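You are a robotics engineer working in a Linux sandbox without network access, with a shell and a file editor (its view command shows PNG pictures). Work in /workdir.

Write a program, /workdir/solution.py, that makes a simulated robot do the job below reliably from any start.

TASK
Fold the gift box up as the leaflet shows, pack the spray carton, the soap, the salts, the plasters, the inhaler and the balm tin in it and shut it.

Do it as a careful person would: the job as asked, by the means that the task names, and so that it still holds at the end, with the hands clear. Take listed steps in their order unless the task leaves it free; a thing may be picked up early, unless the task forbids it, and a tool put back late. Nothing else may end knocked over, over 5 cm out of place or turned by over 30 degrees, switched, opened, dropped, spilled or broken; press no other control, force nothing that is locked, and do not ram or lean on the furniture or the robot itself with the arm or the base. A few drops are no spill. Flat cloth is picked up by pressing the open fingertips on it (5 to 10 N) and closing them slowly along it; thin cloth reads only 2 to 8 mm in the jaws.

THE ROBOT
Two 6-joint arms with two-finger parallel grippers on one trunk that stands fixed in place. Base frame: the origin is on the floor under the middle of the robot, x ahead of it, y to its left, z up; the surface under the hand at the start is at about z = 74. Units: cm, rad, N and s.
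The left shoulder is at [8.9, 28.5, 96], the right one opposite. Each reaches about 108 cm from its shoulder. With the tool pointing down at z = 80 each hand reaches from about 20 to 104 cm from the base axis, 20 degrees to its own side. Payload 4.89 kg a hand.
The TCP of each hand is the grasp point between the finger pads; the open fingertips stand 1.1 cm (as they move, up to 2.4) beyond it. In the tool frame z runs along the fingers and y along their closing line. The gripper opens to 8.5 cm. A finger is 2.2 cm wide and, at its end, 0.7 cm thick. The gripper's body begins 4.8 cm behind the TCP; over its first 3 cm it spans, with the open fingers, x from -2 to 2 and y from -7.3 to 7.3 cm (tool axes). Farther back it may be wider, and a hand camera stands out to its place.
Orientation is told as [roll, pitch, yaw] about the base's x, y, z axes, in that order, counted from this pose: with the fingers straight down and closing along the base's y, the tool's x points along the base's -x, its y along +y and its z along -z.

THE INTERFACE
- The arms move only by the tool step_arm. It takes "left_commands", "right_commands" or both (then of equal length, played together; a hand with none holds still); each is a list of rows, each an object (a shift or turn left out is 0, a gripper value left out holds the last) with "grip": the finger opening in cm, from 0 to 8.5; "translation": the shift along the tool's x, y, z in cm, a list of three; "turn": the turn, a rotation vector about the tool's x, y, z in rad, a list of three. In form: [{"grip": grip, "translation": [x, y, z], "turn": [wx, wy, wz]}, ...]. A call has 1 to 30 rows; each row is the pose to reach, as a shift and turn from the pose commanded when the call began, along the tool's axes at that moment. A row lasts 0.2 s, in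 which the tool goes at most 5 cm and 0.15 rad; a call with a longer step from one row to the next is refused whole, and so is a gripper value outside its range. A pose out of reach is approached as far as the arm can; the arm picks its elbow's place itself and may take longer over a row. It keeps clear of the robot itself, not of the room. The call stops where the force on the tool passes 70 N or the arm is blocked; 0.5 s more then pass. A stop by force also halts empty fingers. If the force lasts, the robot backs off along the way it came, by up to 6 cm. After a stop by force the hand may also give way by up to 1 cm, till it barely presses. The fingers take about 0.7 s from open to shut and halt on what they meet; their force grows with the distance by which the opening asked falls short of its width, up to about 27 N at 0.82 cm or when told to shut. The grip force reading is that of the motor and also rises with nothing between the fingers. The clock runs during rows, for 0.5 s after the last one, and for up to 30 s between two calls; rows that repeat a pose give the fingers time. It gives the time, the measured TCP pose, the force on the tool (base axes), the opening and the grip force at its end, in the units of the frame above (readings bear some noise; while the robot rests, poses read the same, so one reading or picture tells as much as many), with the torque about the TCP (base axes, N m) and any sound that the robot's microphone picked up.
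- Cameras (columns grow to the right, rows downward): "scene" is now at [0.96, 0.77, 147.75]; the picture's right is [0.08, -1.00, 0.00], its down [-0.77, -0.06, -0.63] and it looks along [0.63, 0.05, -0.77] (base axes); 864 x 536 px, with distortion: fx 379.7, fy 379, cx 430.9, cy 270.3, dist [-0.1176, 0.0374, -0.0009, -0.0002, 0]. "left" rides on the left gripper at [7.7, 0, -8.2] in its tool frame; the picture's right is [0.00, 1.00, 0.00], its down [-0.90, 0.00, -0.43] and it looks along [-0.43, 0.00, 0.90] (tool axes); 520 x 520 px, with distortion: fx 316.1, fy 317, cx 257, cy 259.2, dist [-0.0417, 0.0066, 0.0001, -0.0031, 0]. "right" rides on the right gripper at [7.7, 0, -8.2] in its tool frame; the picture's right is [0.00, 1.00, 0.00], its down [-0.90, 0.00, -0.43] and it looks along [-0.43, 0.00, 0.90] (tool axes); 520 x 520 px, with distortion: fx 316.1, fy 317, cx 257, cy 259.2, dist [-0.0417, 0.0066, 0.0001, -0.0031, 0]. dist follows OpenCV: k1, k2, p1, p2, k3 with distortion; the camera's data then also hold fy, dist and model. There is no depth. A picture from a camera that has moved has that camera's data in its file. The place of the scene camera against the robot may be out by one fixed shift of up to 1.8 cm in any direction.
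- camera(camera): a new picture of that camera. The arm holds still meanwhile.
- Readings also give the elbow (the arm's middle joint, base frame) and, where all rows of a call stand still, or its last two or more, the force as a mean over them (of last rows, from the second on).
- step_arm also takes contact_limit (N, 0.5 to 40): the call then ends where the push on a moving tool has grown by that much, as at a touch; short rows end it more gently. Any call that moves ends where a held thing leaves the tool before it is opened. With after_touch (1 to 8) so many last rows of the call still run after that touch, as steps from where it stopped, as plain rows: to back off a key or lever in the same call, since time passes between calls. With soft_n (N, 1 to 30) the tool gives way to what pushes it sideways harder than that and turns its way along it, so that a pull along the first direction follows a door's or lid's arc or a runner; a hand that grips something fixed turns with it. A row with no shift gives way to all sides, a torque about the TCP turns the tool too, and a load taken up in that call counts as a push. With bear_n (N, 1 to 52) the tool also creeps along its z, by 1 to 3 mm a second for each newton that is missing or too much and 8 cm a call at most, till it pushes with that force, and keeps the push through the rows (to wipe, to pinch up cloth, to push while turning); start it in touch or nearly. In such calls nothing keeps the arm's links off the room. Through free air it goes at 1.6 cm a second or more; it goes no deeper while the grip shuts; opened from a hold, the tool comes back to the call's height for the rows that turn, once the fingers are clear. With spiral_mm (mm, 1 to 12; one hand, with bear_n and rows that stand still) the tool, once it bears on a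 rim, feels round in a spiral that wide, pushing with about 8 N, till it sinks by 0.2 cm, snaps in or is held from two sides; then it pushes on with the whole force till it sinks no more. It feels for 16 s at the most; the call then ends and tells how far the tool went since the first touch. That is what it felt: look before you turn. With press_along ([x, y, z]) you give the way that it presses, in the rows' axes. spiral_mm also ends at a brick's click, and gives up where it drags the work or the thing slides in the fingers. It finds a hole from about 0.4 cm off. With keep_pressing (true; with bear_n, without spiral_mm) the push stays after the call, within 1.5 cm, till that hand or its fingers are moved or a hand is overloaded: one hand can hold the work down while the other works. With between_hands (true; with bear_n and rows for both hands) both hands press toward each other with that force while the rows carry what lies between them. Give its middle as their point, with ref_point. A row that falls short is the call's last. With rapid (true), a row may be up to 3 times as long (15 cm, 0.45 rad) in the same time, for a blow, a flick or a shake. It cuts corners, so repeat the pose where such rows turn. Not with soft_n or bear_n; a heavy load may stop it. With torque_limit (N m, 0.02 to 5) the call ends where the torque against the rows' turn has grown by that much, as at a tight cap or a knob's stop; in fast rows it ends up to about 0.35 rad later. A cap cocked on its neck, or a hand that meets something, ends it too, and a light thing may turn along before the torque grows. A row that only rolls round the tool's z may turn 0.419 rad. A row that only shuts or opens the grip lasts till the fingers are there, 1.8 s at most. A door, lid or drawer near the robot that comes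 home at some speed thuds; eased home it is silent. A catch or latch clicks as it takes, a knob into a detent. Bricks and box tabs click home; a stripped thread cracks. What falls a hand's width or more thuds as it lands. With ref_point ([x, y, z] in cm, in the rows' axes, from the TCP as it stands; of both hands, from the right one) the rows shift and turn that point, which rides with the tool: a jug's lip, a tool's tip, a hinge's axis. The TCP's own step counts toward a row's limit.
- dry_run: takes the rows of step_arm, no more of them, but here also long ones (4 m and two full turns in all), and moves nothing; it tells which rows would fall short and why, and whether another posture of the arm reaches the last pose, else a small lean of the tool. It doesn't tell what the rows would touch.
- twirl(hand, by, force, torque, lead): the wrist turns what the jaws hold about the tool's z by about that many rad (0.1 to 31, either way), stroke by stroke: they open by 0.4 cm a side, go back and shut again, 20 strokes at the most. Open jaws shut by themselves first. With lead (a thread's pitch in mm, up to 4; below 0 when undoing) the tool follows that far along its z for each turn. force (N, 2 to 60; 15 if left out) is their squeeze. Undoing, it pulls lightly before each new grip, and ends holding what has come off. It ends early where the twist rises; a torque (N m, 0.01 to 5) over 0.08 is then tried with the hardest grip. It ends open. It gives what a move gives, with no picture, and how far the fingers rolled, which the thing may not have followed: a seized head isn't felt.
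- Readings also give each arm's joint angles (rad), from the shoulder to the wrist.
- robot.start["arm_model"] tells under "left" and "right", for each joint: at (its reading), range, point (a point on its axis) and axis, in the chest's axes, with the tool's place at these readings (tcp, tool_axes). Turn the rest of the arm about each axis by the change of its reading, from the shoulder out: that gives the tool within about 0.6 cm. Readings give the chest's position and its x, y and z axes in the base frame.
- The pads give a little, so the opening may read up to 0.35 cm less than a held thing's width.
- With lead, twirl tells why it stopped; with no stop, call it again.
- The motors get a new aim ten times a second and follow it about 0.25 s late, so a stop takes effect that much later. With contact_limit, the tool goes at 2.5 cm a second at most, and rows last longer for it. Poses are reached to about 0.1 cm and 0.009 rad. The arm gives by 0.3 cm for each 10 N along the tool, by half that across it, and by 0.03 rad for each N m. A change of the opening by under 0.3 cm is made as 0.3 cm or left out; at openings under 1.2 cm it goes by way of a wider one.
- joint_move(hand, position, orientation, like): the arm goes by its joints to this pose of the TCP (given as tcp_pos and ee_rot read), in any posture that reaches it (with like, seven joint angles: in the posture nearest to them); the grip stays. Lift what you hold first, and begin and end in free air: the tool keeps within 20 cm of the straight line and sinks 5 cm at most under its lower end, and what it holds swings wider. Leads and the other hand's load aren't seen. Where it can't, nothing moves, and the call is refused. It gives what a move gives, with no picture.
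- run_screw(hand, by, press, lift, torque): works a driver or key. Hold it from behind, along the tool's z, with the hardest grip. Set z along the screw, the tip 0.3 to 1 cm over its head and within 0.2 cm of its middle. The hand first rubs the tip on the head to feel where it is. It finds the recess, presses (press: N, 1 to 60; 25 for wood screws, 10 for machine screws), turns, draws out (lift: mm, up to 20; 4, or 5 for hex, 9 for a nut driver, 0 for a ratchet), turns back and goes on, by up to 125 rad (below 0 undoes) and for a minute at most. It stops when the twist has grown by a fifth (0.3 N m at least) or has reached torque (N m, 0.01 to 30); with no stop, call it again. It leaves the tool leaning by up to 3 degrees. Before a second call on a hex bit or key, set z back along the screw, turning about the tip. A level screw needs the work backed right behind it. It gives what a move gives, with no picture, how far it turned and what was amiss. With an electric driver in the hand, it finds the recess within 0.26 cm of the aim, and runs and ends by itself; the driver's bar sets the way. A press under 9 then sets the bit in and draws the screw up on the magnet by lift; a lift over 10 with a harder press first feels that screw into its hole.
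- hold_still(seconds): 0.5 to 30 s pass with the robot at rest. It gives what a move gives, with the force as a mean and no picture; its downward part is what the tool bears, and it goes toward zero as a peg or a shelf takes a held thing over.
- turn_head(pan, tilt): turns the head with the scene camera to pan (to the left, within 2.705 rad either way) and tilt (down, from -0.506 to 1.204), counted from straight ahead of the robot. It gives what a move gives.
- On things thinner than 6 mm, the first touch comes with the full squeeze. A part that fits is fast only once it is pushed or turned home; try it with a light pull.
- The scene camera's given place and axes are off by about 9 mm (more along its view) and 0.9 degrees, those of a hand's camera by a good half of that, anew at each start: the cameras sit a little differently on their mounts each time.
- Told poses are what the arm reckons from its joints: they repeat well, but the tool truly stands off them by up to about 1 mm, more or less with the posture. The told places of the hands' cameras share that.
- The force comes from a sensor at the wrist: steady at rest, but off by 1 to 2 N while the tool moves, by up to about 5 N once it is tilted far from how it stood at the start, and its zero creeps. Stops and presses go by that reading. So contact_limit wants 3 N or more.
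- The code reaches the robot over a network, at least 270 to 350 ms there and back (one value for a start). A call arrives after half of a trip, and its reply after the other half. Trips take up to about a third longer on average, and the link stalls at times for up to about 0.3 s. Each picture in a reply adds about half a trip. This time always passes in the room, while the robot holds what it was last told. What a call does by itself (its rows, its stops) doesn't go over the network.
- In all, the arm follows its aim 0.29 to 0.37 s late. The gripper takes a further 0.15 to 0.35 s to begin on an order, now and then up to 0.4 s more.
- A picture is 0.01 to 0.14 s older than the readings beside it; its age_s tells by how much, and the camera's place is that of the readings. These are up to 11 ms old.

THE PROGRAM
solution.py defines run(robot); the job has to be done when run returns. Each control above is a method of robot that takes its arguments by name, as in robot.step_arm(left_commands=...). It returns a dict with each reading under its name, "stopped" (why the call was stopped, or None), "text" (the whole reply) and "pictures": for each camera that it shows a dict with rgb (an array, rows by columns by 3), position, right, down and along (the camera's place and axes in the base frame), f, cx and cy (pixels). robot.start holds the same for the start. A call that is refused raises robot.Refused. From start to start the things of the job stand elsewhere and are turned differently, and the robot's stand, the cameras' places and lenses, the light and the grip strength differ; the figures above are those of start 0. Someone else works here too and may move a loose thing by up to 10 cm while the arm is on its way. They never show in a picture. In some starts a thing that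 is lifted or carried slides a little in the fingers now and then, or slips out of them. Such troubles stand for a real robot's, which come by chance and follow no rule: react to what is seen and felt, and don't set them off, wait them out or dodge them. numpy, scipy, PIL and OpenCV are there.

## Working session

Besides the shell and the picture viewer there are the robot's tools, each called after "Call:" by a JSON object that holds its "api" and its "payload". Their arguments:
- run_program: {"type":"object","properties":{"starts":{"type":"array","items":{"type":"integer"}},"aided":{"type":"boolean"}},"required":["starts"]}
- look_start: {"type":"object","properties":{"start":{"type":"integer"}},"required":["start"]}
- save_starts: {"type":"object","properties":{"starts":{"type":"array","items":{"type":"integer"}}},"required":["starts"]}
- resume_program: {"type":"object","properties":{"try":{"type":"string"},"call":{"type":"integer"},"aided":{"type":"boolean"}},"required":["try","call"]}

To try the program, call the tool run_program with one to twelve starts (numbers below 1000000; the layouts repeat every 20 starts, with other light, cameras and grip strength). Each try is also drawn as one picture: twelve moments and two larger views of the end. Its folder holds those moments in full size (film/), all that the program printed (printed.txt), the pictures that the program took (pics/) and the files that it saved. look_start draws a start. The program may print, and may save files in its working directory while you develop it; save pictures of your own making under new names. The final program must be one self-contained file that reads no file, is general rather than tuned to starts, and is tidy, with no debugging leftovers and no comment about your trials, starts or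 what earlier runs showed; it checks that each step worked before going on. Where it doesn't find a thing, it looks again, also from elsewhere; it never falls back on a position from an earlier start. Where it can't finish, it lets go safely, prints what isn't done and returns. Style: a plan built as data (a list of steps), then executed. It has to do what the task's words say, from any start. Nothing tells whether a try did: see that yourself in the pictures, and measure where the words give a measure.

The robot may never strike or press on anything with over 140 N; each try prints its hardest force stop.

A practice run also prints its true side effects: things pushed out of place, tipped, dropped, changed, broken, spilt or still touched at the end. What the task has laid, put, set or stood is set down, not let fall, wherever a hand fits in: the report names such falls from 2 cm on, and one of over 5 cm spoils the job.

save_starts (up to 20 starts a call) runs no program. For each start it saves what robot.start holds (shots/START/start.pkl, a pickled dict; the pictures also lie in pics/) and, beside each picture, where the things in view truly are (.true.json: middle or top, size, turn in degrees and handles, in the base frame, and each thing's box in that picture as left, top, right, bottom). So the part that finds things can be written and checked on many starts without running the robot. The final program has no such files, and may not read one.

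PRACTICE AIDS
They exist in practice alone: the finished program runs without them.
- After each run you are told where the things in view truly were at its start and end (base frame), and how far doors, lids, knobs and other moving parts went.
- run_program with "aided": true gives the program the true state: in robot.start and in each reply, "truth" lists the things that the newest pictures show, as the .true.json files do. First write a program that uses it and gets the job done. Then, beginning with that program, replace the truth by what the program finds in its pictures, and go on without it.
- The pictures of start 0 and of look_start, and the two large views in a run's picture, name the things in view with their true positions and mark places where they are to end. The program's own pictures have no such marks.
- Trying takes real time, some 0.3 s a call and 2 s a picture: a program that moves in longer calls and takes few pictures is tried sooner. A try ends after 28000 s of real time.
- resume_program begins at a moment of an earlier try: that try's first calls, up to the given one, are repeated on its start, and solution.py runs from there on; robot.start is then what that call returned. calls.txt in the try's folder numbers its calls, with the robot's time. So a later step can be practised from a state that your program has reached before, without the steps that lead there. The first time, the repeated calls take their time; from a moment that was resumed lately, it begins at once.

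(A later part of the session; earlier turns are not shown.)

```bash
cd /workdir/dev; cat src/h_fold.py src/k_plan.py
```

```text
# ---------------------------------------------------------------- folding

FINGER, PAD = 1.1, 0.65
ON_BASE_FRONT, ON_BASE_BACK, ON_LID, ON_RIM = (0, -3.5, 0.4), (0, 3.5, 0.4), (0, 16.5, 0.4), (0, -7.1, 5.15)
TO_FRONT = (0, -1, 0)
ROLLED = {'front wall': 90, 'wall top': 82, 'inner wall': 97, 'near side': 89, 'far side': 89,
          'near front ear': 90, 'far front ear': 90}
SPRUNG = {'front wall': 52, 'wall top': 55, 'inner wall': 63}
OPEN_BOX = {**ROLLED, 'near back ear': 88, 'far back ear': 88, 'near wing': 93, 'far wing': 93, 'flap': 52, 'back wall': 38}


@dataclass(frozen=True)
class Edge:
    """A free edge of the blank, and the point of the crease about which it is bent up."""
    name: str
    hinge: tuple
    depth: float
    preload: float
    corner: int = 1

    @property
    def outward(self):
        return PANELS[self.name].outward

    @property
    def x(self):
        return self.outward if self.outward[1] else vec(-1, 0, 0)

    def tip(self, reach, z):
        """Where the fingertips are when their side is reach out from the crease."""
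        return vec(*self.hinge, z) + self.outward * (reach + FINGER)

    def pose(self, box, reach, z):
        return box.tool(self.tip(reach, z), x=self.x)

    def on_corner(self, box, reach, z, roll=0.0, swivel=6.0):
        """The pose for one corner of the fingertips. Roll lowers the other corner; a negative swivel lets it lead."""
        side = (vec(-1, 0, 0) if self.outward[1] else vec(0, 1, 0)) * self.corner
        side, up = side * cos(roll) - UP * sin(roll), UP * cos(roll) + side * sin(roll)
        side, out = side * cos(swivel) + self.outward * sin(swivel), self.outward * cos(swivel) - side * sin(swivel)
        corner = vec(*self.hinge, z) + self.outward * (reach + max(0.0, -2 * PAD * sin(swivel)))
        return box.tool(corner + FINGER * out + PAD * side, -up, out * (self.x @ self.outward))

    def room(self, box, margin):
        """The points that the hand needs free to lift this edge."""
        return hand_points(self.pose(box, self.depth + 0.6, 0.05), 0, margin)


EDGES = {edge.name: edge for edge in (
    Edge('near side', (-9.65, 0), 4.78, 17), Edge('far side', (9.65, 0), 4.78, 17),
    Edge('near wing', (-9.2, 19), 3.94, 18), Edge('far wing', (9.2, 19), 3.94, 18),
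    Edge('front wall', (0, -7.15), 10.0, 11), Edge('flap', (0, 25.25), 3.95, 18))}


def clear_of_shoulders(box, shift):
    """Whether the arms can fold the shifted blank without meeting the robot's body."""
    wrists = box.point([(-15, 19, 0), (-15.5, 0, 0), (-13, -12, 0), (0, 31, 0), (0, 36, 0), (0, -25, 0)]) + shift
    return np.hypot(wrists[:, 0] - 8.9, abs(wrists[:, 1]) - 40).min() > 24.8


def roomy_place(job):
    """The least shift of the blank with which the leaflet, the bottles and the robot leave room at its edges."""
    fixtures = Relief(job.site)
    shifts = [vec(x, y, 0) for x in np.arange(-6, 6.1, 0.5) for y in np.arange(-4.5, 4.6, 1.5)]
    shifts = [shift for shift in shifts if clear_of_shoulders(job.box, shift)]
    for margin in (1.0, 0.6, 0.2):
        points = np.vstack([edge.room(job.box, margin) for edge in EDGES.values()])
        options = [shift for shift in shifts if fixtures.rise(points + shift) < 0]
        if options:
            return min(options, key=np.linalg.norm)
    raise Trouble('there is no room round the blank')


def make_room(job):
    """Move things away from the blank's edges and from under the lid; slide the blank clear of what has to stay."""
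    arms, shift = job.arms, roomy_place(job)
    slide = np.linalg.norm(shift) > 0
    shift = shift + unit(shift) * 0.3 if slide else shift
    needed = [edge.room(job.box, 1.2) + shift for edge in EDGES.values()]
    needed += [job.box.surface() + shift * share for share in (0.5, 1, 1 + 1 / np.linalg.norm(shift))] if slide else []
    clear_away(job, np.vstack(needed))
    opened = replace(job.box, x=job.box.x + shift[0], y=job.box.y + shift[1], angles=OPEN_BOX)
    for name in list(job.things):
        if room_round(job, name, box=opened) < min(0.8, room_round(job, name)):
            move_aside(job, name)
    if slide:
        spots = {job.front_hand: -7, job.lid_hand: 21}
        job.park(job.lid_hand)
        for hand, v in spots.items():
            job.inspect(hand, (2, v, 14))
        down = {hand: job.box.tool((0, v, CARD - 0.3)) for hand, v in spots.items()}
        arms.play({hand: [shifted(pose, UP * 1.5)] for hand, pose in down.items()})
        arms.play({hand: [pose, pose, shifted(pose, shift), shifted(pose, shift)] for hand, pose in down.items()}, 0.4)
        arms.play({hand: [shifted(pose, shift + UP * 12)] for hand, pose in down.items()})
        job.box = replace(opened, angles={})
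        for hand, v in spots.items():
            job.inspect(hand, (2, v, 14))
        if np.linalg.norm(roomy_place(job)) > 0.6:
            raise Trouble('the blank has not slid far enough')


def get_ready(job, hand, holding, tip, x=(-1, 0, 0), edge=None):
    """One hand holds the box down; the other, which is to work, looks at it from above tip."""
    for _ in range(3):
        job.hold(other_hand(hand), holding, 42)
        view = job.inspect(hand, (tip[0], tip[1], 12), x)
        if edge:
            job.note_things(view)
            clear_away(job, edge.room(job.box, 0.5))
        if job.is_holding(other_hand(hand), holding) and job.arms.tip(hand)[2] > job.box.table + 11:
            return
    raise Trouble('the box does not stay in place')


def bear_on_edge(job, hand, edge):
    """Feel the card's top, then push on its edge; gives the corner's reach and height, and the force in free air."""
    arms, box, depth = job.arms, job.box, edge.depth
    arms.go(hand, edge.on_corner(box, depth - 0.8, 9), edge.on_corner(box, depth - 0.8, 1.8))
    arms.go(hand, edge.on_corner(box, depth - 0.8, -0.3), step=0.2, touch=5)
    level = np.clip(box.local(arms.tip(hand))[2] - CARD + 0.02, -0.05, 0.3)
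    arms.go(hand, edge.on_corner(box, depth - 0.8, 1.5), edge.on_corner(box, depth + 0.7, 1.5),
            *[edge.on_corner(box, depth + 0.7, level + 0.6)] * 2)
    unloaded, reach = arms.force(hand), depth - 0.15
    arms.go(hand, edge.on_corner(box, depth + 0.55, level), step=0.15)
    while reach > depth - 1.5:
        arms.go(hand, *[edge.on_corner(box, reach, level)] * 2, step=0.12)
        missing = edge.preload - (arms.force(hand) - unloaded) @ box.way(*edge.outward)
        if missing < 2:
            return reach, level, unloaded
        reach -= min(missing * 0.035, 0.35)
    raise Trouble(f'the finger does not find the edge of the {edge.name}')


def lift_edge(job, hand, edge):
    """Start a crease: one corner of the fingertips grips the edge by pushing it toward the crease, and rises.

    Once the edge is off the table, the other corner steps in lower down, where it cannot slide off.
    """
    arms, box, depth, outward = job.arms, job.box, edge.depth, job.box.way(*edge.outward)
    if not arms.reaches(hand, edge.on_corner(box, depth + 2, 0, roll=15)):
        edge = replace(edge, corner=-1)
    reach, level, unloaded = bear_on_edge(job, hand, edge)
    angle, lifted = 36 / depth, 0.0

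    def on_arc(a, roll=13, swivel=-4):
        return edge.on_corner(box, reach * cos(a) + 0.1 * sin(a), level + reach * sin(a), roll, swivel)

    arms.go(hand, *[on_arc(angle * (0.2 + 0.8 * share), 13 * share, 6) for share in np.linspace(0, 1, 11)],
            *[on_arc(angle, 13, swivel) for swivel in (4, 2, 0, -2, -4)], step=0.12)
    while True:
        push = (arms.force(hand) - unloaded) @ (outward * cos(angle) + UP * sin(angle))
        before, lifted = lifted, math.degrees(math.asin(np.clip(box.local(arms.tip(hand))[2] / depth, 0, 1)))
        if push < 2 or lifted > 41 or angle > 65 or 25 < lifted < before + 1.5:
            break
        wanted = edge.preload * np.interp(depth * sin(lifted), (0.6, 1.6), (1, 0.55))
        reach -= np.clip((wanted - push) * 0.04, -0.3, 0.3)
        rise = min(44 - lifted, 13, 80 / depth)
        arms.go(hand, *map(on_arc, np.linspace(angle, angle + rise, 5)[1:]))
        angle += rise
    arms.go(hand, shifted(arms.aim[hand], outward * 1.5), edge.pose(box, depth + 0.6, reach * sin(angle) + 0.3))
    if push < 2 and lifted < 34:
        raise Trouble(f'the finger has slipped off the {edge.name}')


def bend(job, name, holding, overbend, dwell, least):
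    """Bend a flat panel well past its place, so that it springs back to least degrees or more."""
    arms, hand, edge = job.arms, job.lid_hand, EDGES[name]
    depth, lever = edge.depth, edge.depth * 0.75
    get_ready(job, hand, holding, edge.tip(depth, 0), edge.x, edge)
    box = job.box
    job.expect({name: overbend * 0.56})
    if box.angles.get(name, 0) < 14:
        lift_edge(job, hand, edge)
    else:
        arms.go(hand, edge.pose(box, depth + 0.6, 9))

    def on_face(a):
        return edge.pose(box, lever * cos(a) + 0.15 * sin(a), 0.15 + lever * sin(a) - 0.15 * cos(a))

    on_edge = [edge.pose(box, depth * cos(a) + 0.15 * sin(a) - 0.2, max(0.25, depth * sin(a) - depth + lever))
               for a in range(15, 91, 10)]
    arms.go(hand, edge.pose(box, depth + 0.6, 0.25))
    arms.go(hand, *on_edge, *map(on_face, np.linspace(95, overbend, 6)), step=1.2)
    arms.wait(dwell)
    arms.go(hand, *map(on_face, np.linspace(overbend, overbend * 0.5 - 3, 6)[1:]))
    job.rise(hand)
    job.box = job.box.folded({ear: -9 for ear, panel in PANELS.items() if panel.parent == name})
    if job.measure(hand, edge.tip(0, 12), edge.x)[name] < least:
        raise Trouble(f'the {name} has sprung back too far')


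def swing_ear(job, name):
    """Swing an ear of a standing side inward, well past its place.

    Halfway the finger slides toward the crease. That draws the side outward, which lifts the ear over the slot.
    """
    arms = job.arms
    su, sv = (1 if 'far' in name else -1), (1 if 'back' in name else -1)
    hand, holding = (job.lid_hand, ON_BASE_FRONT) if sv > 0 else (job.front_hand, ON_BASE_BACK)

    def tip(a):
        along, behind = vec(-su * sin(a), sv * cos(a), 0), vec(su * cos(a), sv * sin(a), 0)
        lever, gap = np.interp(a, (50, 105, 151), (4.5, 2.8, 3.9)), 0.15 + FINGER * abs(cos(a)) + 1.2 * abs(sin(a))
        return vec(su * 9.8, sv * 6.84, 1.6) + along * lever + behind * gap

    get_ready(job, hand, holding, tip(-35))
    box = job.box
    job.expect({name: 87})
    arms.go(hand, box.tool(tip(-35) + UP * 7), box.tool(tip(-35)))
    if arms.go(hand, *[box.tool(tip(a)) for a in np.linspace(-35, 151, 18)[1:]], touch=12):
        raise Trouble(f'the {name} catches on something')
    arms.wait(12)
    arms.go(hand, *[box.tool(tip(a)) for a in (136, 121, 106, 85, 75)], box.tool(tip(75) + UP * 10))
    if job.measure(hand, (su * 7.5 + 4, sv * 11, 12))[name] < 65:
        raise Trouble(f'the {name} has sprung back too far')


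def square_side(job, name):
    """Push a side upright again, so that its ear fits behind the front wall."""
    arms, hand, su = job.arms, job.front_hand, (1 if 'far' in name else -1)
    get_ready(job, hand, ON_BASE_BACK, (su * 13, -4))
    way = [job.box.tool((su * u, -4, z)) for u, z in ((13, 8.5), (13, 3.6), (10.7, 3.6), (10.7, 3.6), (12.5, 3.6))]
    job.expect({name: 86})
    arms.go(hand, *way, step=1.5)
    job.rise(hand)
    if job.measure(hand, (su * 11, -4, 12))[name] < 80:
        raise Trouble(f'the {name} leans outward')


def raise_front(job):
    """Raise the front wall by the inner wall's edge; past upright, that starts the crease along its top."""
    arms, hand, edge = job.arms, job.front_hand, EDGES['front wall']
    get_ready(job, hand, ON_BASE_BACK, edge.tip(edge.depth, 0), edge.x, edge)
    box = job.box

    def at(out, z):
        return box.tool((0, -7.15 - out - FINGER, z), x=TO_FRONT)

    def on_edge(a):
        radius = np.interp(a, (7, 25), (9.7, 9.4))
        return at(radius * cos(a), radius * sin(a) - 0.95)

    job.expect({'front wall': 51})
    if box.angles.get('front wall', 0) < 10:
        lift_edge(job, hand, edge)
    arms.go(hand, at(10.6, 3), at(10.6, 0.2))
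    for first, last in ((7, 30), (30, 50), (50, 75), (75, 103)):
        arms.go(hand, *map(on_edge, np.linspace(first, last, 6)))
    arms.wait(8)
    arms.go(hand, *map(on_edge, (90, 80, 70, 60, 50)), at(8, 8), at(9, 13))
    job.box = job.box.folded({'wall top': 9, 'inner wall': 2})
    if job.measure(hand, (2, -9, 15))['front wall'] < 35:
        raise Trouble('the front wall has not stayed up')


def astride(box, inward, z, opening):
    """The pose with one finger outside the front wall, and the other one inward of its crease."""
    return box.tool((0, -7.15 + inward - opening / 2, z), opening=opening)


def squeeze_wall(job, z):
    """Squeeze the inner wall against the front wall, easing its tabs over the base; tells whether it closes."""
    arms, hand = job.arms, job.front_hand
    arms.go(hand, astride(job.box, 2.3, z, 3), step=0.2)
    arms.grip(hand, 1.9)
    arms.grip(hand, 0)
    for _ in range(6):
        arms.wait(1.5)
        if arms.opening(hand) < 1.1:
            break
        if arms.force(hand)[2] > -8:
            arms.shift(hand, UP * 0.2)
    closed = arms.opening(hand) < 1.1
    for _ in range(2 if closed else 0):
        arms.grip(hand, 1.4)
        arms.shift(hand, -UP * 0.2)
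        arms.grip(hand, 0)
        arms.wait(1)
    arms.grip(hand, 3.0)
    return closed


def roll_inner_wall(job):
    """With one finger outside the front wall and one inside, roll the inner wall over and squeeze it home."""
    arms, hand = job.arms, job.front_hand
    get_ready(job, hand, ON_BASE_BACK, (2, -9))
    box = job.box

    def on_front_wall(a):
        return astride(box, -10 * cos(a) - 0.15 * sin(a) - 1.3, 10 * sin(a) - 1.2, 4.5)

    def on_inner_wall(a):
        along, behind = vec(sin(a), cos(a)), vec(-cos(a), sin(a))
        finger = np.array([(-0.35, 0), (0.35, 0), (0.95, 0.55)])
        contact = vec(-0.35, 4.98) + 4.1 * along + 0.15 * behind
        return astride(box, *(contact - behind * min(finger @ behind)), 4.5)

    if box.angles['wall top'] + box.angles['inner wall'] < 50:
        arms.go(hand, astride(box, -9, 12, 4.5), astride(box, -9, 7, 4.5), grip=4.5)
        arms.go(hand, *map(on_front_wall, range(54, 91, 9)))
        arms.go(hand, *map(on_inner_wall, np.linspace(0, 100, 13)[1:]))
    else:
        arms.go(hand, astride(box, 3, 12, 7), astride(box, 3, 3.3, 7), grip=7)
        arms.go(hand, astride(box, 6.6, 3.6, 7), step=0.8)
        arms.go(hand, astride(box, 4.2, 4.3, 4.5), step=0.3, grip=4.5)
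    job.expect(SPRUNG)
    arms.go(hand, astride(box, 3.4, 4.3, 4.5))
    arms.grip(hand, 3.0)
    arms.go(hand, astride(box, 2.8, 4.3, 3), astride(box, 2.8, 1.7, 3), step=0.4)
    arms.clicks = 0
    if not any(squeeze_wall(job, z) for z in (1.7, 1.2, 0.7, 0.7)):
        raise Trouble('the inner wall does not close against the front wall')
    job.rise(hand)
    job.box, job.unsure = box.folded(ROLLED), ()


def click_tabs(job):
    """Press the wall's top until the two tabs are heard to click into the base."""
    arms, hand = job.arms, job.front_hand
    get_ready(job, hand, ON_BASE_BACK, (2, -9))
    box = job.box
    for u in (0, 5, -5):
        arms.go(hand, box.tool((u, -6.8, 8)), box.tool((u, -6.8, 5.8)))
        arms.go(hand, box.tool((u, -6.8, 4.6)), step=0.3)
        arms.wait(1)
        job.rise(hand)
        if arms.clicks >= 2:
            return
    job.expect(SPRUNG)
    roll_inner_wall(job)
    raise Trouble('the tabs have not clicked')


def raise_lid(job):
    """Take the lid by its flap and stand it up, which folds the back wall."""
    arms, hand = job.arms, job.lid_hand
    job.hold(job.front_hand, ON_RIM, 15, TO_FRONT)
    job.inspect(hand, (2, 27, 13))
    box, first = job.box, job.box.angles.get('back wall', 0)

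    def at(a, back=0.0):
        slope = min(a + 78, 120)
        along = vec(0, cos(slope), sin(slope))
        crease = vec(-1.5, 7.15 + 18.1 * cos(a), 0.15 + 18.1 * sin(a))
        return box.tool(crease + along * (1.6 + back), -along)

    job.expect({'back wall': 38})
    if first < 28:
        arms.go(hand, at(first, 9), at(first), grip=5.2)
        arms.grip(hand, 0)
        arms.go(hand, *map(at, np.linspace(first, 88, 19)[1:]))
        arms.wait(5)
        arms.go(hand, *map(at, np.linspace(88, 38, 9)[1:]))
        arms.grip(hand, 3)
        arms.go(hand, at(38, 7))
    job.let_up(job.front_hand)
    job.park(hand)
    if job.measure(job.front_hand, (2, 2, 24))['back wall'] < 28:
        raise Trouble('the back wall has not stayed up')


# ---------------------------------------------------------------- shutting

def on_lid(box, wall, lid):
    """The pose in which the lid hand's fingertips bear on the lid's outside, for these two creases' angles."""
    z, x = vec(0, -sin(30), -cos(30)), vec(0, cos(30), -sin(30))
    slope, lever = wall + lid, np.interp(lid, (0, 60), (12, 10))
    along, behind = vec(0, cos(slope), sin(slope)), vec(0, sin(slope), -cos(slope))
    crease = vec(0, 7.15 + 4.8 * cos(wall), 0.15 + 4.8 * sin(wall)) + 0.15 * behind
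    if slope < 60:
        return box.tool(crease + 13.3 * along + (13.3 - lever) * z + vec(0, -0.15, 0) + FINGER * x, z, x)
    return box.tool(crease + lever * along + FINGER * (x if slope < 150 else behind * abs(x @ behind)), z, x)


def at_front(box, v, z, lean=30):
    """The pose that puts the corner of the front hand's fingertips at v and z, the hand leaning outward."""
    return box.tool(vec(0, v, z) - FINGER * vec(0, cos(lean), sin(lean)), (0, sin(lean), -cos(lean)), TO_FRONT)


def shut(job):
    """One hand lowers the lid; the other keeps the box from sliding and tucks the flap in."""
    arms, front, back = job.arms, job.front_hand, job.lid_hand
    job.hold(front, ON_RIM, 15, TO_FRONT)
    box, first = job.box, min(job.box.angles['back wall'] - 4, 50)
    job.travel(back, shifted(on_lid(box, first, 0), box.way(0, 3, 0)))
    job.expect({'back wall': 74, 'lid': 58})
    arms.go(back, *[on_lid(box, wall, 0) for wall in np.linspace(first, 92, 18)])
    arms.go(back, *[on_lid(box, 90, lid) for lid in np.linspace(0, 52, 11)[1:]])
    job.holds.clear()
    arms.go(front, at_front(box, -6.4, 6.2), at_front(box, -8.6, 6.0), step=1.5)
    arms.settle(front)
    arms.go(front, at_front(box, -8.2, 3.0), at_front(box, -7.3, 3.0), step=1.5)
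    arms.go(back, *[on_lid(box, 90, lid) for lid in (56, 60, 64, 67)])
    arms.go(front, at_front(box, -9.5, 3.0), at_front(box, -10, 7.8, 5), at_front(box, -8.7, 7.8, 5))
    arms.go(front, *[at_front(box, -5.15 + 3.95 * cos(a), 9.71 + 3.95 * sin(a), np.interp(a, (215, 260), (5, 12)))
                     for a in np.linspace(210, 260, 10)])
    lids = np.linspace(67, 80, 7)[1:]
    arms.play({back: [on_lid(box, 90, lid) for lid in lids],
               front: [at_front(box, np.interp(lid, (67, 80), (-5.85, -6.1)), 5.75, 12) for lid in lids]})
    if arms.force(back)[2] > 15:
        raise Trouble('the lid does not go down')
    arms.go(front, at_front(box, -8, 6.2, 12), at_front(box, -9, 6), at_front(box, -8.2, 3.0), at_front(box, -7.4, 3.0))
    for lid in (86, 91, 95):
        arms.go(back, on_lid(box, 90, lid))
        if arms.force(back)[2] > 20:
            break
    arms.wait(2)
    job.rise(back, 14)
    arms.shift(front, box.way(0, -2, 0))
    job.rise(front)
    job.expect({'back wall': 88, 'lid': 94, 'flap': 86})
    job.park(back)
    angles = job.measure(front, (2, -10, 16))
    if angles['back wall'] + angles['lid'] < 177:
        raise Trouble('the lid has sprung open')
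    job.park(front)


# ---------------------------------------------------------------- the plan

@dataclass(frozen=True)
class Step:
    title: str
    action: object
    arguments: tuple = ()
    tries: int = 5


PLAN = [
    Step('find the blank', survey),
    Step('find the things', find_things),
    Step('make room round the blank', make_room),
    Step('fold the near side up', bend, ('near side', ON_BASE_FRONT, 153, 15, 75)),
    Step('fold the far side up', bend, ('far side', ON_BASE_FRONT, 153, 15, 75)),
    Step('fold the far back ear in', swing_ear, ('far back ear',)),
    Step('fold the near back ear in', swing_ear, ('near back ear',)),
    Step('fold the near front ear in', swing_ear, ('near front ear',)),
    Step('fold the far front ear in', swing_ear, ('far front ear',)),
    Step('square the far side', square_side, ('far side',)),
    Step('square the near side', square_side, ('near side',)),
    Step('raise the front wall', raise_front),
    Step('roll the inner wall over', roll_inner_wall),
    Step('click the tabs home', click_tabs),
    Step('fold the far wing in', bend, ('far wing', ON_LID, 174, 4, 88)),
    Step('fold the near wing in', bend, ('near wing', ON_LID, 174, 4, 88)),
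    Step('fold the flap in', bend, ('flap', ON_LID, 103, 0.5, 42)),
    Step('raise the back wall and the lid', raise_lid),
    Step('pack the soap', pack, ('soap', (-1.1, -0.3), 0, ACROSS)),
    Step('pack the balm tin', pack, ('balm tin', (-6.25, -0.4), 0, ACROSS)),
    Step('pack the inhaler', pack, ('inhaler', (-2.3, -4.1), 0, BY_ENDS)),
    Step('pack the plasters', pack, ('plasters', (5.15, -1.4), 0, ACROSS)),
    Step('pack the salts', pack, ('salts', (4.6, 3.2), 90, ACROSS)),
    Step('pack the spray carton', pack, ('spray carton', (-1.9, 3.8), 0, ACROSS)),
    Step('shut the lid', shut),
]


def recover(job):
    """Set down what is carried, and lift both hands clear."""
    try:
        if job.load:
            check_load(job, job.load)
            lay_aside(job, job.load)
    except Trouble as trouble:
        print(trouble)
    job.load, job.arms.carrying = None, False
    for hand in HANDS if job.box else ():
        try:
            job.holds.pop(hand, None)
            job.rise(hand)
            job.arms.settle(hand)
        except Trouble as trouble:
            print(trouble)


def attempt(job, step):
    for _ in range(step.tries):
        try:
            step.action(job, *step.arguments)
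            return True
        except Trouble as trouble:
            print(f'{step.title}: {trouble}')
            recover(job)
    return False


def run(robot):
    job = Job(robot)
    for index, step in enumerate(PLAN):
        if not attempt(job, step):
            print('Not done:', '; '.join(step.title for step in PLAN[index:]))
            return
```

```bash
cd /workdir/dev; cat src/a_head.py src/e_arms.py src/f_job.py
```

```text
"""Fold the gift box up from its flat blank, pack the six things in it and shut it.

Box frame: u runs along the long creases, away from the robot; v runs from the front wall
toward the lid; z is the height over the table. Lengths are in cm, angles in degrees.
"""
import math
import re
from dataclasses import dataclass, replace

import cv2
import numpy as np
from scipy.spatial.transform import Rotation

UP = np.array([0.0, 0.0, 1.0])
HANDS = ('left', 'right')
NOMINAL_TABLE = 74.0


class Trouble(Exception):
    """A step did not work."""


class Slipped(Trouble):
    """The carried thing has left the fingers."""


def vec(*values):
    return np.array(values, float)


def unit(v):
    return np.asarray(v, float) / np.linalg.norm(v)


def sin(degrees):
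    return math.sin(math.radians(degrees))


def cos(degrees):
    return math.cos(math.radians(degrees))


def turn(axis, degrees):
    """Rotation matrix about a unit axis."""
    return cv2.Rodrigues(np.asarray(axis, float) * math.radians(degrees))[0]


def wrap(degrees, period=360.0):
    return (degrees + period / 2) % period - period / 2


def frame(z, x):
    """Tool axes with the fingers along z and the camera on the side of x."""
    z = unit(z)
    x = unit(x - z * np.dot(x, z))
    return np.column_stack([x, np.cross(z, x), z])


def upright(yaw):
    """Tool axes with the fingers straight down; at yaw 0 the camera is toward the robot."""
    return frame(-UP, vec(-cos(yaw), -sin(yaw), 0))


def yaw_of(axes):
    return math.degrees(math.atan2(-axes[1, 0], -axes[0, 0]))


def shifted(pose, shift):
    return pose[0] + shift, pose[1]


def tip_reach(opening):
    """How far the fingertips stand beyond the TCP."""
    return float(np.interp(opening, [0, 2, 4, 6, 8.5], [2.4, 2.35, 2.15, 1.8, 1.1]))


def pose_at(tip, axes, opening=0.0):
    """The TCP pose that puts the point between the fingertips at tip."""
    return tip - axes[:, 2] * tip_reach(opening), axes


def robust_fit(residuals, start, prior, sigma, rounds=4):
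    """Gauss-Newton with Cauchy weights and a Gaussian prior."""
    x = np.array(start, float)
    for _ in range(rounds):
        r = residuals(x)
        jacobian = np.column_stack([(residuals(x + step) - r) * 1e3 for step in np.diag(sigma) * 1e-3])
        weighted = jacobian.T / (1 + r * r)
        x -= sigma * np.linalg.solve(weighted @ jacobian + np.eye(len(x)), weighted @ r + (x - prior) / sigma)
    return x


# ---------------------------------------------------------------- the arms

def spaced(start, poses, step):
    """The way from start through the poses, cut into steps that fit in one row each."""
    way = []
    for (a, a_axes), (b, b_axes) in zip([start] + poses, poses):
        twist = Rotation.from_matrix(a_axes.T @ b_axes).as_rotvec()
        count = math.ceil(max(np.linalg.norm(b - a) / step, np.linalg.norm(twist) / 0.1, 1e-6))
        way += [(a + (b - a) * share, a_axes @ Rotation.from_rotvec(twist * share).as_matrix())
                for share in np.arange(1, count + 1) / count]
    return way


class Arms:
    """Leads the hands through poses, each a place of the TCP and the tool's axes in the base frame."""

    def __init__(self, robot):
        self.robot, self.reading = robot, dict(robot.start)
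        self.aim = {hand: self.pose(hand) for hand in HANDS}
        self.carrying = False
        self.clicks = 0

    def call(self, control, **arguments):
        try:
            reply = getattr(self.robot, control)(**arguments)
        except self.robot.Refused as refusal:
            raise Trouble(f'refused: {refusal}') from refusal
        self.reading.update(reply)
        self.clicks += sum(line.count('click') for line in reply['text'].splitlines() if line.startswith('heard'))
        return reply

    def pose(self, hand):
        turned = Rotation.from_euler('xyz', self.reading[hand + '_ee_rot']).as_matrix()
        return vec(*self.reading[hand + '_tcp_pos']), turned @ upright(0)

    def force(self, hand):
        return vec(*self.reading[hand + '_force'])

    def opening(self, hand):
        return self.reading[hand + '_grip_width']

    def tip(self, hand):
        place, axes = self.pose(hand)
        return place + axes[:, 2] * tip_reach(self.opening(hand))

    def rows(self, hand, poses, grip):
        place, axes = self.aim[hand]
        return [{'translation': ((to - place) @ axes).tolist(),
                 'turn': Rotation.from_matrix(axes.T @ to_axes).as_rotvec().tolist(),
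                 **({} if grip is None else {'grip': float(grip)})} for to, to_axes in poses]

    def reaches(self, hand, pose):
        reply = self.call('dry_run', **{hand + '_commands': self.rows(hand, [pose], None)})
        return 'would fall short' not in reply['text']

    def play(self, ways, step=4.0, grip=None, touch=None):
        """Lead the hands along their ways together. With touch (N), tells whether they stopped at one."""
        options = {'contact_limit': touch} if touch else {}
        for _ in range(20):
            ways = {hand: spaced(self.aim[hand], list(way), step) for hand, way in ways.items()}
            count = max(map(len, ways.values()))
            ways = {hand: way + way[-1:] * (count - len(way)) for hand, way in ways.items()}
            commands = {hand + '_commands': self.rows(hand, way[:30], grip) for hand, way in ways.items()}
            reply = self.call('step_arm', **commands, **options)
            stop = reply['stopped']
            for hand, way in ways.items():
                fell_short = stop or f'{hand} hand out of reach' in reply['text']
                self.aim[hand] = self.pose(hand) if fell_short else way[:30][-1]
            if not stop:
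                done = 30
            elif 'held thing' in stop:
                if self.carrying:
                    raise Slipped('it has slipped out of the fingers')
                done = int(re.search(r'row (\d+)', stop).group(1)) - 1
            elif touch:
                return True
            else:
                raise Trouble(stop)
            if done >= count:
                return False
            ways = {hand: way[done:] for hand, way in ways.items()}
        raise Trouble('the hand does not get on')

    def go(self, hand, *poses, **options):
        return self.play({hand: poses}, **options)

    def shift(self, hand, *shifts, **options):
        return self.go(hand, *[shifted(self.aim[hand], shift) for shift in shifts], **options)

    def grip(self, hand, opening):
        self.call('step_arm', **{hand + '_commands': [{'grip': float(opening)}]})
        return self.opening(hand)

    def wait(self, seconds):
        self.call('hold_still', seconds=seconds)

    def settle(self, hand):
        """In free air, take the measured pose as the one that later moves count from."""
        self.wait(0.5)
        self.aim[hand] = self.pose(hand)

    def press(self, hand, force):
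        """Press down, and keep pressing until the hand is next moved."""
        down = (-UP @ self.aim[hand][1]).tolist()
        self.call('step_arm', **{hand + '_commands': [{}] * 5}, bear_n=force, keep_pressing=True, press_along=down)
        self.aim[hand] = self.pose(hand)
        return self.force(hand)[2]


# ---------------------------------------------------------------- looking and getting about

HEADROOM = 2.5


class Job:
    """The arms, and all that is known about the table, the box and the things."""

    def __init__(self, robot):
        self.arms = Arms(robot)
        self.cameras = {'scene': Camera(1.5, 1.2), 'left': Camera(0.6, 0.6), 'right': Camera(0.6, 0.6)}
        self.box = self.site = self.load = None
        self.things = {}
        self.seen, self.packed = set(), set()
        self.holds = {}
        self.unsure = ()

    @property
    def lid_hand(self):
        return 'left' if self.box.lid_side > 0 else 'right'

    @property
    def front_hand(self):
        return other_hand(self.lid_hand)

    def relief(self, without=None, box=None):
        return Relief(self.site, [thing for name, thing in self.things.items() if name != without], box or self.box)

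    def look(self, camera):
        view = View(self.arms.call('camera', camera=camera)['pictures'][camera], self.cameras[camera])
        if camera in HANDS and camera not in self.holds:
            self.arms.aim[camera] = self.arms.pose(camera)
        if self.site:
            self.site.add(view)
        return view

    def route(self, hand, goal, opening, relief, load=()):
        """A way to the goal that keeps the hand, and the load's points (tool axes), over the relief."""
        start = self.arms.aim[hand]
        wide_turn = abs(yaw_of(goal[1]) - yaw_of(start[1])) > 150
        halfway = [((start[0] + goal[0]) / 2, upright(0))] if wide_turn else []
        way = [start] + spaced(start, halfway + [goal], 3.0)
        rises = []
        for place, axes in way:
            points = np.vstack([hand_points((place, axes), opening, 1.8), np.reshape(load, (-1, 3)) @ axes.T + place])
            rises.append(max(0.0, relief.rise(points) + HEADROOM))
        apart = np.maximum(abs(np.subtract.outer(range(len(way)), range(len(way)))) - 1, 0)
        rises = np.max(np.array(rises) - 2.5 * apart, 1)
        return [shifted(pose, UP * rise) for pose, rise in zip(way, rises)]

    def travel(self, hand, goal, opening=0.0, within=1.0):
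        """Take an empty hand over everything in the way, and down to the goal."""
        self.let_up(hand)
        way = self.route(hand, goal, max(opening, self.arms.opening(hand)), self.relief())
        self.arms.go(hand, *way, goal, goal, grip=opening)
        if np.linalg.norm(self.arms.pose(hand)[0] - goal[0]) > within:
            self.arms.settle(hand)
            raise Trouble(f'the {hand} hand does not reach its goal')

    def hover(self, hand, pose, opening=0.0):
        """Take an empty hand about to a pose, or as far above it as it needs to be clear."""
        rise = max(0.0, self.relief().rise(hand_points(pose, opening, 1.8)) + HEADROOM)
        self.travel(hand, shifted(pose, UP * rise), opening, within=10)

    def rise(self, hand, height=12.0):
        self.arms.shift(hand, UP * max(0.0, self.box.table + height - self.arms.tip(hand)[2]))

    def let_up(self, hand):
        if self.holds.pop(hand, None) is not None:
            self.rise(hand)
            self.arms.settle(hand)

    def park(self, hand):
        """Out of the other hand's way."""
        side = 1 if hand == 'left' else -1
        goal = pose_at(vec(self.box.x - 6, self.box.y + side * 34, self.box.table + 22), upright(0))
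        if np.linalg.norm(self.arms.aim[hand][0] - goal[0]) > 8:
            self.hover(hand, goal)

    def follow_box(self, view):
        """Update the box from a view; tells whether the view bears it out."""
        box = locate_box(self.box, view, self.unsure)
        self.box = box or self.box
        return box is not None

    def refind_box(self):
        """Search the head's picture for a box that has been moved farther than a hand's view can follow."""
        view = self.look('scene')
        guesses = [replace(self.box, yaw=self.box.yaw + yaw) for yaw in range(-40, 41, 4)]
        box, edges = track_box(search_box(guesses, view, 14), view, (2.0, 1.2, 0.8, 0.5))
        moved = math.hypot(box.x - self.box.x, box.y - self.box.y) > 2 or abs(box.yaw - self.box.yaw) > 4
        if moved and edges.agrees() and edges.score() > Edges(self.box, view, 0.5).score() + 10:
            self.box = box

    def inspect(self, hand, tip, x=(-1, 0, 0)):
        """Look at the box with the fingertips at tip, or else from close by, and update it."""
        for offset in ((0, 0, 0), (2, 2, 4), (3, -3, 8)):
            self.hover(hand, self.box.tool(np.add(tip, offset), x=x))
            view = self.look(hand)
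            if self.follow_box(view):
                return view
            self.refind_box()
        raise Trouble('the box is not where or as it should be')

    def expect(self, angles):
        """These creases are about to be folded; until they are measured, they may stand anyhow."""
        self.box, self.unsure = self.box.folded(angles), tuple(angles)

    def measure(self, hand, tip, x=(-1, 0, 0)):
        """Look how far the creases are folded."""
        self.inspect(hand, tip, x)
        self.unsure = ()
        return self.box.angles

    def is_holding(self, hand, tip):
        return hand in self.holds and np.linalg.norm(self.holds[hand] - self.box.point(tip)) < 1.5

    def hold(self, hand, tip, force, x=(-1, 0, 0)):
        """Press the box to the table with the fingertips at tip, leaning away from the other hand."""
        if self.is_holding(hand, tip):
            return
        self.park(other_hand(hand))
        self.inspect(hand, (2, min(tip[1], 9), 16))
        lean = -1 if hand == self.lid_hand else 1
        goal = self.box.tool(tip, (0, lean * sin(30), -cos(30)), x)
        self.travel(hand, shifted(goal, UP * 0.9))
        self.holds[hand] = self.box.point(tip)
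        if self.arms.press(hand, force) < force / 2 or abs(self.arms.pose(hand)[0][2] - goal[0][2]) > 0.9:
            raise Trouble('the holding hand does not bear on the box')

    def note_things(self, view, least=0.8):
        """Update the loose things that a hand's view shows well; gives their names."""
        seen = set()
        for name in KINDS.keys() - self.packed:
            for thing in spot_thing(view, name, self.box.table, sizes=resting_sizes(name))[:1]:
                if thing.score > least:
                    self.things[name] = thing
                    self.site.explain(thing)
                    seen.add(name)
        self.seen |= seen
        return seen


def other_hand(hand):
    return HANDS[1 - HANDS.index(hand)]


def find_blank(job):
    """The blank's rough place from the head's camera, which turns to look for it if need be."""
    guesses = [Box(60, 0, yaw, side, NOMINAL_TABLE, {}) for yaw in range(-60, 61, 4) for side in (1, -1)]
    for pan in (None, 0.0, 0.35, -0.35):
        if pan is not None:
            job.arms.call('turn_head', pan=pan, tilt=0.9)
        view = job.look('scene')
        box, edges = track_box(search_box(guesses, view, 28), view, (2.5, 1.5, 0.8, 0.4), cameras=[view.camera])
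        if edges.found > 80 and edges.support() > 0.8:
            return box, edges
    raise Trouble('the blank is not to be seen')


def view_blank(job):
    """Both hands look at the flat blank from several sides; gives the edges matched in each view."""
    arms, matches = job.arms, []
    spots = {job.front_hand: -7, job.lid_hand: 21}
    for u, height, yaw in ((0, 29, 0), (1, 13, 70), (-3, 13, -60), (3, 20, 0)):
        goals = {hand: pose_at(job.box.point((u, v, height)), upright(job.box.yaw + yaw)) for hand, v in spots.items()}
        arms.play({hand: [goal] * 3 for hand, goal in goals.items()}, grip=0)
        for hand in HANDS:
            view = job.look(hand)
            box, edges = track_box(search_box([job.box], view, 6), view, (1.8, 1.0, 0.5, 0.25), cameras=[view.camera])
            matches.append(edges)
            if edges.found > 40 and edges.support() > 0.8:
                job.box = box
    return matches


def survey(job):
    """Find the blank, learn from it how the cameras really sit, and map the table round it."""
    arms, job.site = job.arms, None
    job.box, overview = find_blank(job)
    matches = view_blank(job)
    views = [edges.view for edges in matches]
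    hand = job.front_hand
    arms.go(hand, job.box.tool((0, -3, 3.5)))
    if not arms.go(hand, job.box.tool((0, -3, -3)), step=0.25, touch=4):
        raise Trouble('the fingers do not find the table')
    job.box = replace(job.box, table=arms.tip(hand)[2] - CARD)
    job.rise(hand, 20)
    cameras = [job.cameras[hand] for hand in HANDS]
    for reach in (0.3, 0.2, 0.2):
        job.box = fit_box(job.box, matches, {}, cameras=cameras)
        matches = [Edges(job.box, view, reach) for view in views]
    if min(edges.support() for edges in matches) < 0.55:
        raise Trouble('the views of the blank do not agree')
    head, placed = job.cameras['scene'], job.box.placements()
    head.mount = robust_fit(lambda mount: overview.errors(placed, mount), head.mount, np.zeros(6), head.slack, 12)
    if Edges(job.box, overview.view, 0.4).support() < 0.75 or max(abs(head.mount / head.slack)) > 4:
        raise Trouble('the blank has moved meanwhile')
    job.site = Site(job.box, overview.view)
    for view in views + [overview.view]:
        job.site.add(view)
    for view in (overview.view, job.look('scene')):
        for name in KINDS:
            for thing in spot_thing(view, name, job.box.table)[:1]:
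                if thing.score > max(0.6, job.things[name].score if name in job.things else 0):
                    job.things[name] = thing
    for view in views:
        job.note_things(view)
```

```bash
cd /workdir/dev; cat src/g_carry.py src/d_site.py; ./mk dev
```

```text
# ---------------------------------------------------------------- picking and placing

ACROSS, BY_ENDS = EITHER_WAY = 0, 90


@dataclass
class Grasp:
    """How a hand takes a thing: ACROSS its width or BY_ENDS."""
    way: int
    width: float
    opening: float
    pose: tuple
    margin: float


@dataclass
class Load:
    """A thing in a hand, with its middle at depth along the fingers."""
    hand: str
    thing: Thing
    grasp: Grasp
    depth: float

    def corners(self, painted=False):
        """In the tool's axes."""
        shape = solid(self.thing.name, self.thing.size, painted) @ turn(UP, self.grasp.way).T
        return shape * (1, 1, -1) + (0, 0, self.depth)

    def underside(self, margin):
        x, y, z = self.corners().max(0)
        return Grid((-x - margin, -y - margin), (x + margin, y + margin), 0.3, z).points.reshape(-1, 3)

    def pose(self, point, yaw):
        """The tool's pose that brings the thing's underside to a point."""
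        return point + UP * self.corners()[:, 2].max(), upright(yaw)

    def offset(self, view, place, axes):
        """How far both ends of the thing seem shifted along the fingers' width, in the hand's own view."""
        eye, corners = (view.pose()[0] - place) @ axes, self.corners(painted=True)
        ends = eye[0] + (corners[:, 0] - eye[0]) * (self.depth - eye[2]) / (corners[:, 2] - eye[2])
        half = 0.3 * self.grasp.width
        strip = Grid((ends.min() - 3, -half), (ends.max() + 3, half), 0.05, self.depth).points
        colour = view.sample(KINDS[self.thing.name].colour(view), view.project(strip @ axes.T + place))
        seen = strip[colour.mean(1) > 0.3, 0, 0]
        return np.median([0, seen[0] - ends.min(), seen[-1] - ends.max()]) if len(seen) else 0.0


def places_to_look(job, name):
    """Where a thing was last seen, then what looks like it from the head, then the table round the box."""
    if name in job.things:
        yield job.things[name].middle()
    for hand in HANDS:
        job.park(hand)
    for thing in spot_thing(job.look('scene'), name, job.box.table, sizes=resting_sizes(name))[:3]:
        if thing.score > 0.4:
            yield thing.middle()
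    for side in (1, -1):
        for x, y in ((-4, 10), (-12, 32), (6, 32), (22, 32)):
            yield vec(job.box.x + x, job.box.y + side * y, job.box.table)


def find_thing(job, name):
    """See a thing from close by; gives the hand that looked at it."""
    for place in places_to_look(job, name):
        hand = 'left' if place[1] > job.box.y else 'right'
        job.park(other_hand(hand))
        for yaw, back, height in ((0, 2, 17), (35 if hand == 'right' else -35, -3, 15)):
            tip = vec(place[0] + back * cos(yaw), place[1] + back * sin(yaw), job.box.table + height)
            job.hover(hand, pose_at(tip, upright(yaw), 6.0), 6.0)
            if name in job.note_things(job.look(hand)):
                return hand
    job.things.pop(name, None)
    raise Trouble(f'the {name} is not to be seen')


def find_things(job):
    for name in KINDS:
        if name not in job.seen:
            find_thing(job, name)


def best_grasp(job, thing, ways, box=None):
    """The roomiest grasp of those that close in one of the given ways."""
    relief, options = job.relief(thing.name, box), []
    length, width, height = thing.size
    tip = vec(thing.x, thing.y, thing.floor + max(0.6, height - (1.1 if height < 3 else 0.95)))
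    for way in ways:
        span = width if way == ACROSS else length
        yaws = range(-90, 91, 15) if length == width else wrap(thing.yaw + way, 180) + vec(-180, 0, 180)
        for yaw in [yaw for yaw in yaws if abs(yaw) <= 125 and span < 7.5]:
            pose = pose_at(tip, upright(yaw), span)
            for opening in (min(span + 2.0, 8.5), span + 1.0):
                margin = relief.margin(pose, opening)
                merit = min(margin, 0.8) + 0.2 * (opening - span) - 0.001 * abs(yaw) - 0.01 * span
                options.append((merit, Grasp(way, span, opening, pose, margin)))
    return max(options, key=lambda option: option[0])[1]


def room_round(job, name, ways=EITHER_WAY, box=None):
    return best_grasp(job, job.things[name], ways, box).margin


def is_held(job, load):
    return abs(job.arms.opening(load.hand) - load.grasp.width + 0.1) < 0.45


def check_load(job, load):
    if not is_held(job, load):
        raise Slipped(f'the {load.thing.name} is not in the fingers')


def pick_up(job, hand, name, ways):
    """Take a thing that has just been found, looking once more from right above it."""
    arms = job.arms
    for _ in range(4):
        thing = job.things[name]
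        grasp = best_grasp(job, thing, ways)
        job.hover(hand, shifted(grasp.pose, UP * 7), grasp.opening)
        matches = spot_thing(job.look(hand), name, thing.floor, (thing.middle(), 12), [thing.size])
        if not matches or matches[0].score < 0.6:
            raise Trouble(f'the {name} is no longer where it was seen')
        if matches[0].score > thing.score - 0.1 or matches[0].distance(thing) > 0.8:
            job.things[name] = matches[0]
        job.site.explain(matches[0])
        if matches[0].distance(thing) < 1.2:
            break
    thing = job.things[name]
    grasp = best_grasp(job, thing, ways)
    if grasp.margin < 0:
        raise Trouble(f'there is no room for the fingers round the {name}')
    job.travel(hand, shifted(grasp.pose, UP * 3), grasp.opening)
    if arms.go(hand, grasp.pose, step=0.5, touch=6):
        raise Trouble(f'the fingers meet something above the {name}')
    arms.grip(hand, grasp.width - 0.95)
    load = Load(hand, thing, grasp, grasp.pose[0][2] - thing.middle()[2])
    if not is_held(job, load) or abs(load.offset(job.look(hand), *arms.pose(hand))) > 0.55:
        arms.grip(hand, grasp.opening)
        raise Trouble(f'the fingers have not closed on the middle of the {name}')
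    job.load, arms.carrying = load, True
    arms.shift(hand, UP * 3, step=1.0)
    check_load(job, load)
    return load


def carry(job, load, point, yaw):
    """Bring the load over a point, low but clear of everything."""
    arms, hand, name = job.arms, load.hand, load.thing.name
    way = job.route(hand, load.pose(point, yaw), load.grasp.width, job.relief(without=name), load.underside(1.8))
    try:
        arms.go(hand, *way, way[-1], way[-1], step=3.0)
    finally:
        place = arms.tip(hand)
        job.things[name] = replace(load.thing, x=place[0], y=place[1])
    check_load(job, load)


def set_down(job, load, point, yaw, spare, within):
    """Lower the load until it stands and let go, unless it meets something more than within over the point."""
    arms, hand, pose = job.arms, load.hand, load.pose(point, yaw)
    start = arms.aim[hand]
    arms.go(hand, (vec(*pose[0][:2], start[0][2]), pose[1]), step=1.0)
    touched = arms.go(hand, shifted(pose, -UP * 0.9), step=0.4, touch=4)
    check_load(job, load)
    if touched and arms.pose(hand)[0][2] > pose[0][2] + within:
        arms.go(hand, start, step=1.5)
        raise Trouble(f'the {load.thing.name} meets something on its way down')
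    job.load, arms.carrying = None, False
    arms.grip(hand, min(load.grasp.width + spare, 8.5))
    job.things[load.thing.name] = replace(load.thing, x=point[0], y=point[1], yaw=yaw + load.grasp.way, floor=point[2])
    arms.shift(hand, UP * 2.5, UP * 10, step=1.5)


def free_spot(job, thing):
    """A place on the table near a thing, with room for the fingers and well away from the box."""
    site, grid = job.site, job.site.grid
    table = grid.joined(site.wood | (grid.distance_to(site.visited) < 1.4), site.middle) & (site.behind_edge > 0)
    room = grid.distance_to(~table | (job.relief(without=thing.name).heights > site.table + 0.1))
    room = np.minimum(room, grid.distance_to(grid.paint(replace(job.box, angles={}).faces())) - 5)
    merit = np.minimum(room, thing.size[0] / 2 + 5) - 0.05 * np.linalg.norm(grid.points - thing.middle(), axis=2)
    merit[(grid.points[..., 0] > 88) | (abs(grid.points[..., 1]) > 60)] = -np.inf
    return grid.points[np.unravel_index(merit.argmax(), merit.shape)]


def lay_aside(job, load):
    """Set the load down on a free part of the table."""
    spot = free_spot(job, load.thing)
    carry(job, load, spot + UP * 3, 0)
    set_down(job, load, spot, 0, spare=2.0, within=3.0)
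    job.site.explain(job.things[load.thing.name])


def move_aside(job, name, neighbours_too=True):
    """Move a thing to where there is room, after the neighbour that leaves none for the fingers."""
    hand = find_thing(job, name)
    thing = job.things[name]
    if neighbours_too and room_round(job, name) < 0.25:
        near = [other for other in job.things.values() if other.name not in job.packed and 0 < other.distance(thing) < 10]
        if near:
            move_aside(job, min(near, key=thing.distance).name, False)
            hand = find_thing(job, name)
    lay_aside(job, pick_up(job, hand, name, EITHER_WAY))


def clear_away(job, points):
    """Move aside the things that reach to the points; tells whether there were any."""
    names = [name for name, thing in job.things.items() if name not in job.packed and thing.blocks(points)]
    for name in names:
        move_aside(job, name)
    return bool(names)


def pack(job, name, spot, lengthwise, way):
    """Put a thing at its spot in the box; lengthwise is the way of its length from the box's u."""
    hand = find_thing(job, name)
    if room_round(job, name, (way,)) < 0.25:
        move_aside(job, name)
        hand = find_thing(job, name)
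    load = pick_up(job, hand, name, (way,))
    twist = job.box.lid_side * ((lengthwise + way) % 180)
    for height in (7, 10, 13):
        carry(job, load, job.box.point((*spot, height)), job.box.yaw + twist)
        view = job.look(hand)
        if job.follow_box(view):
            break
        job.refind_box()
    else:
        raise Trouble('the box is not where it should be')
    if abs(load.offset(view, *job.arms.pose(hand))) > 1.0:
        raise Trouble(f'the {name} has slid in the fingers')
    set_down(job, load, job.box.point((*spot, CARD)), job.box.yaw + twist, spare=0.7, within=1.1)
    if not job.things[name].is_in(job.look(hand)):
        raise Trouble(f'the {name} does not lie in its place')
    job.packed.add(name)

# ---------------------------------------------------------------- room on the table

def hand_points(pose, opening, margin):
    """Points on the undersides of the fingers, knuckles, palm, camera and wrist, grown sideways by margin."""
    half = opening / 2
    slabs = [(0.0, -1.1, 1.1, half + 1.3), (2.6, -1.9, 1.9, half + 1.6), (3.3, -1.9, 1.9, half + 2.3),
             (4.2, -1.9, 1.9, half + 3.1), (5.6, -1.9, 1.9, 5.0 + 0.55 * half), (7.0, -3.8, 3.8, 3.8),
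             (10.0, 0.0, 9.8, 2.8), (20.0, -6.0, 6.0, 6.0)]
    parts = []
    for level, back, front, side in slabs:
        pitch = 0.4 if level < 5 else 0.9
        x, y = np.meshgrid(*[np.linspace(a - margin, b + margin, int((b - a + 2 * margin) / pitch) + 2)
                             for a, b in ((back, front), (-side, side))])
        parts.append(np.column_stack([x.ravel(), y.ravel(), np.full(x.size, tip_reach(opening) - level)]))
    return np.vstack(parts) @ pose[1].T + pose[0]


class Site:
    """Where the pictures have shown bare table. What is not bare counts as something standing there."""

    def __init__(self, box, overview):
        self.table = box.table
        self.grid = grid = Grid((15, -90), (115, 90), 0.35, box.table)
        self.middle = vec(box.x, box.y)
        lit = overview.wood & (overview.light > -0.4) | overview.card
        top = grid.joined(grid.opened(overview.sample(lit, overview.project(grid.points)) > 0.5, 3), self.middle)
        x, y = grid.points[..., 0], grid.points[..., 1]
        columns = top.any(0) & (abs(y[0] - box.y) < 45)
        edge_x, edge_y = x[top.argmax(0), 0][columns], y[0][columns]
        line = robust_fit(lambda p: p[0] + p[1] * edge_y - edge_x, (np.median(edge_x), 0),
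                          vec(np.median(edge_x), 0), vec(5, 0.1), 8)
        self.behind_edge = x - line[0] - line[1] * y
        self.wood = grid.distance_to(grid.paint(box.faces())) < 0.8
        self.mat = np.zeros(grid.shape, bool)
        self.visited = np.zeros(grid.shape, bool)

    def add(self, view):
        pixels = view.project(self.grid.points)
        plain = view.wood & (view.red > -0.1) & (view.blue < 0.11) & (view.light > -0.65)
        self.wood |= self.grid.opened(view.sample(plain, pixels) > 0.5, 1.5)
        self.mat |= self.grid.opened(view.sample(view.mat, pixels) > 0.5, 2.2)

    def explain(self, thing):
        """What has hidden the table here was one of the things to pack."""
        self.visited[self.grid.cells(thing.top())] = True

    def fixtures(self):
        """Heights of the rest: wide things rise like a leaning leaflet, narrow ones are as tall as bottles."""
        grid = self.grid
        bare = grid.joined(self.wood | (grid.distance_to(self.mat) < 2.8) | (self.behind_edge < 2.5), self.middle)
        hidden = grid.opened(~bare, 1.5)
        wide = hidden & (grid.distance_to(grid.opened(hidden, 11)) < 1.2)
        narrow = grid.opened(hidden & ~wide & (grid.distance_to(self.visited) > 1.4), 1.2)
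        return np.where(wide, np.minimum(1 + 2.1 * grid.distance_to(~wide), 27.0), narrow * 7.3)


class Relief:
    """The height of everything on the table."""

    def __init__(self, site, things=(), box=None):
        self.grid = site.grid
        self.heights = site.table + site.fixtures()
        for points in [thing.top() for thing in things] + ([box.surface() + UP * CARD / 2] if box else []):
            np.maximum.at(self.heights, self.grid.cells(points), points[:, 2])

    def rise(self, points):
        """How far the points would have to rise to be clear."""
        return float(np.max(self.heights[self.grid.cells(points)] - points[:, 2]))

    def margin(self, pose, opening, margins=(1.2, 0.8, 0.5, 0.25, 0.0)):
        """The room that a hand has all round at this pose; negative if it has none."""
        return next((m for m in margins if self.rise(hand_points(pose, opening, m)) < 0), -1.0)
```

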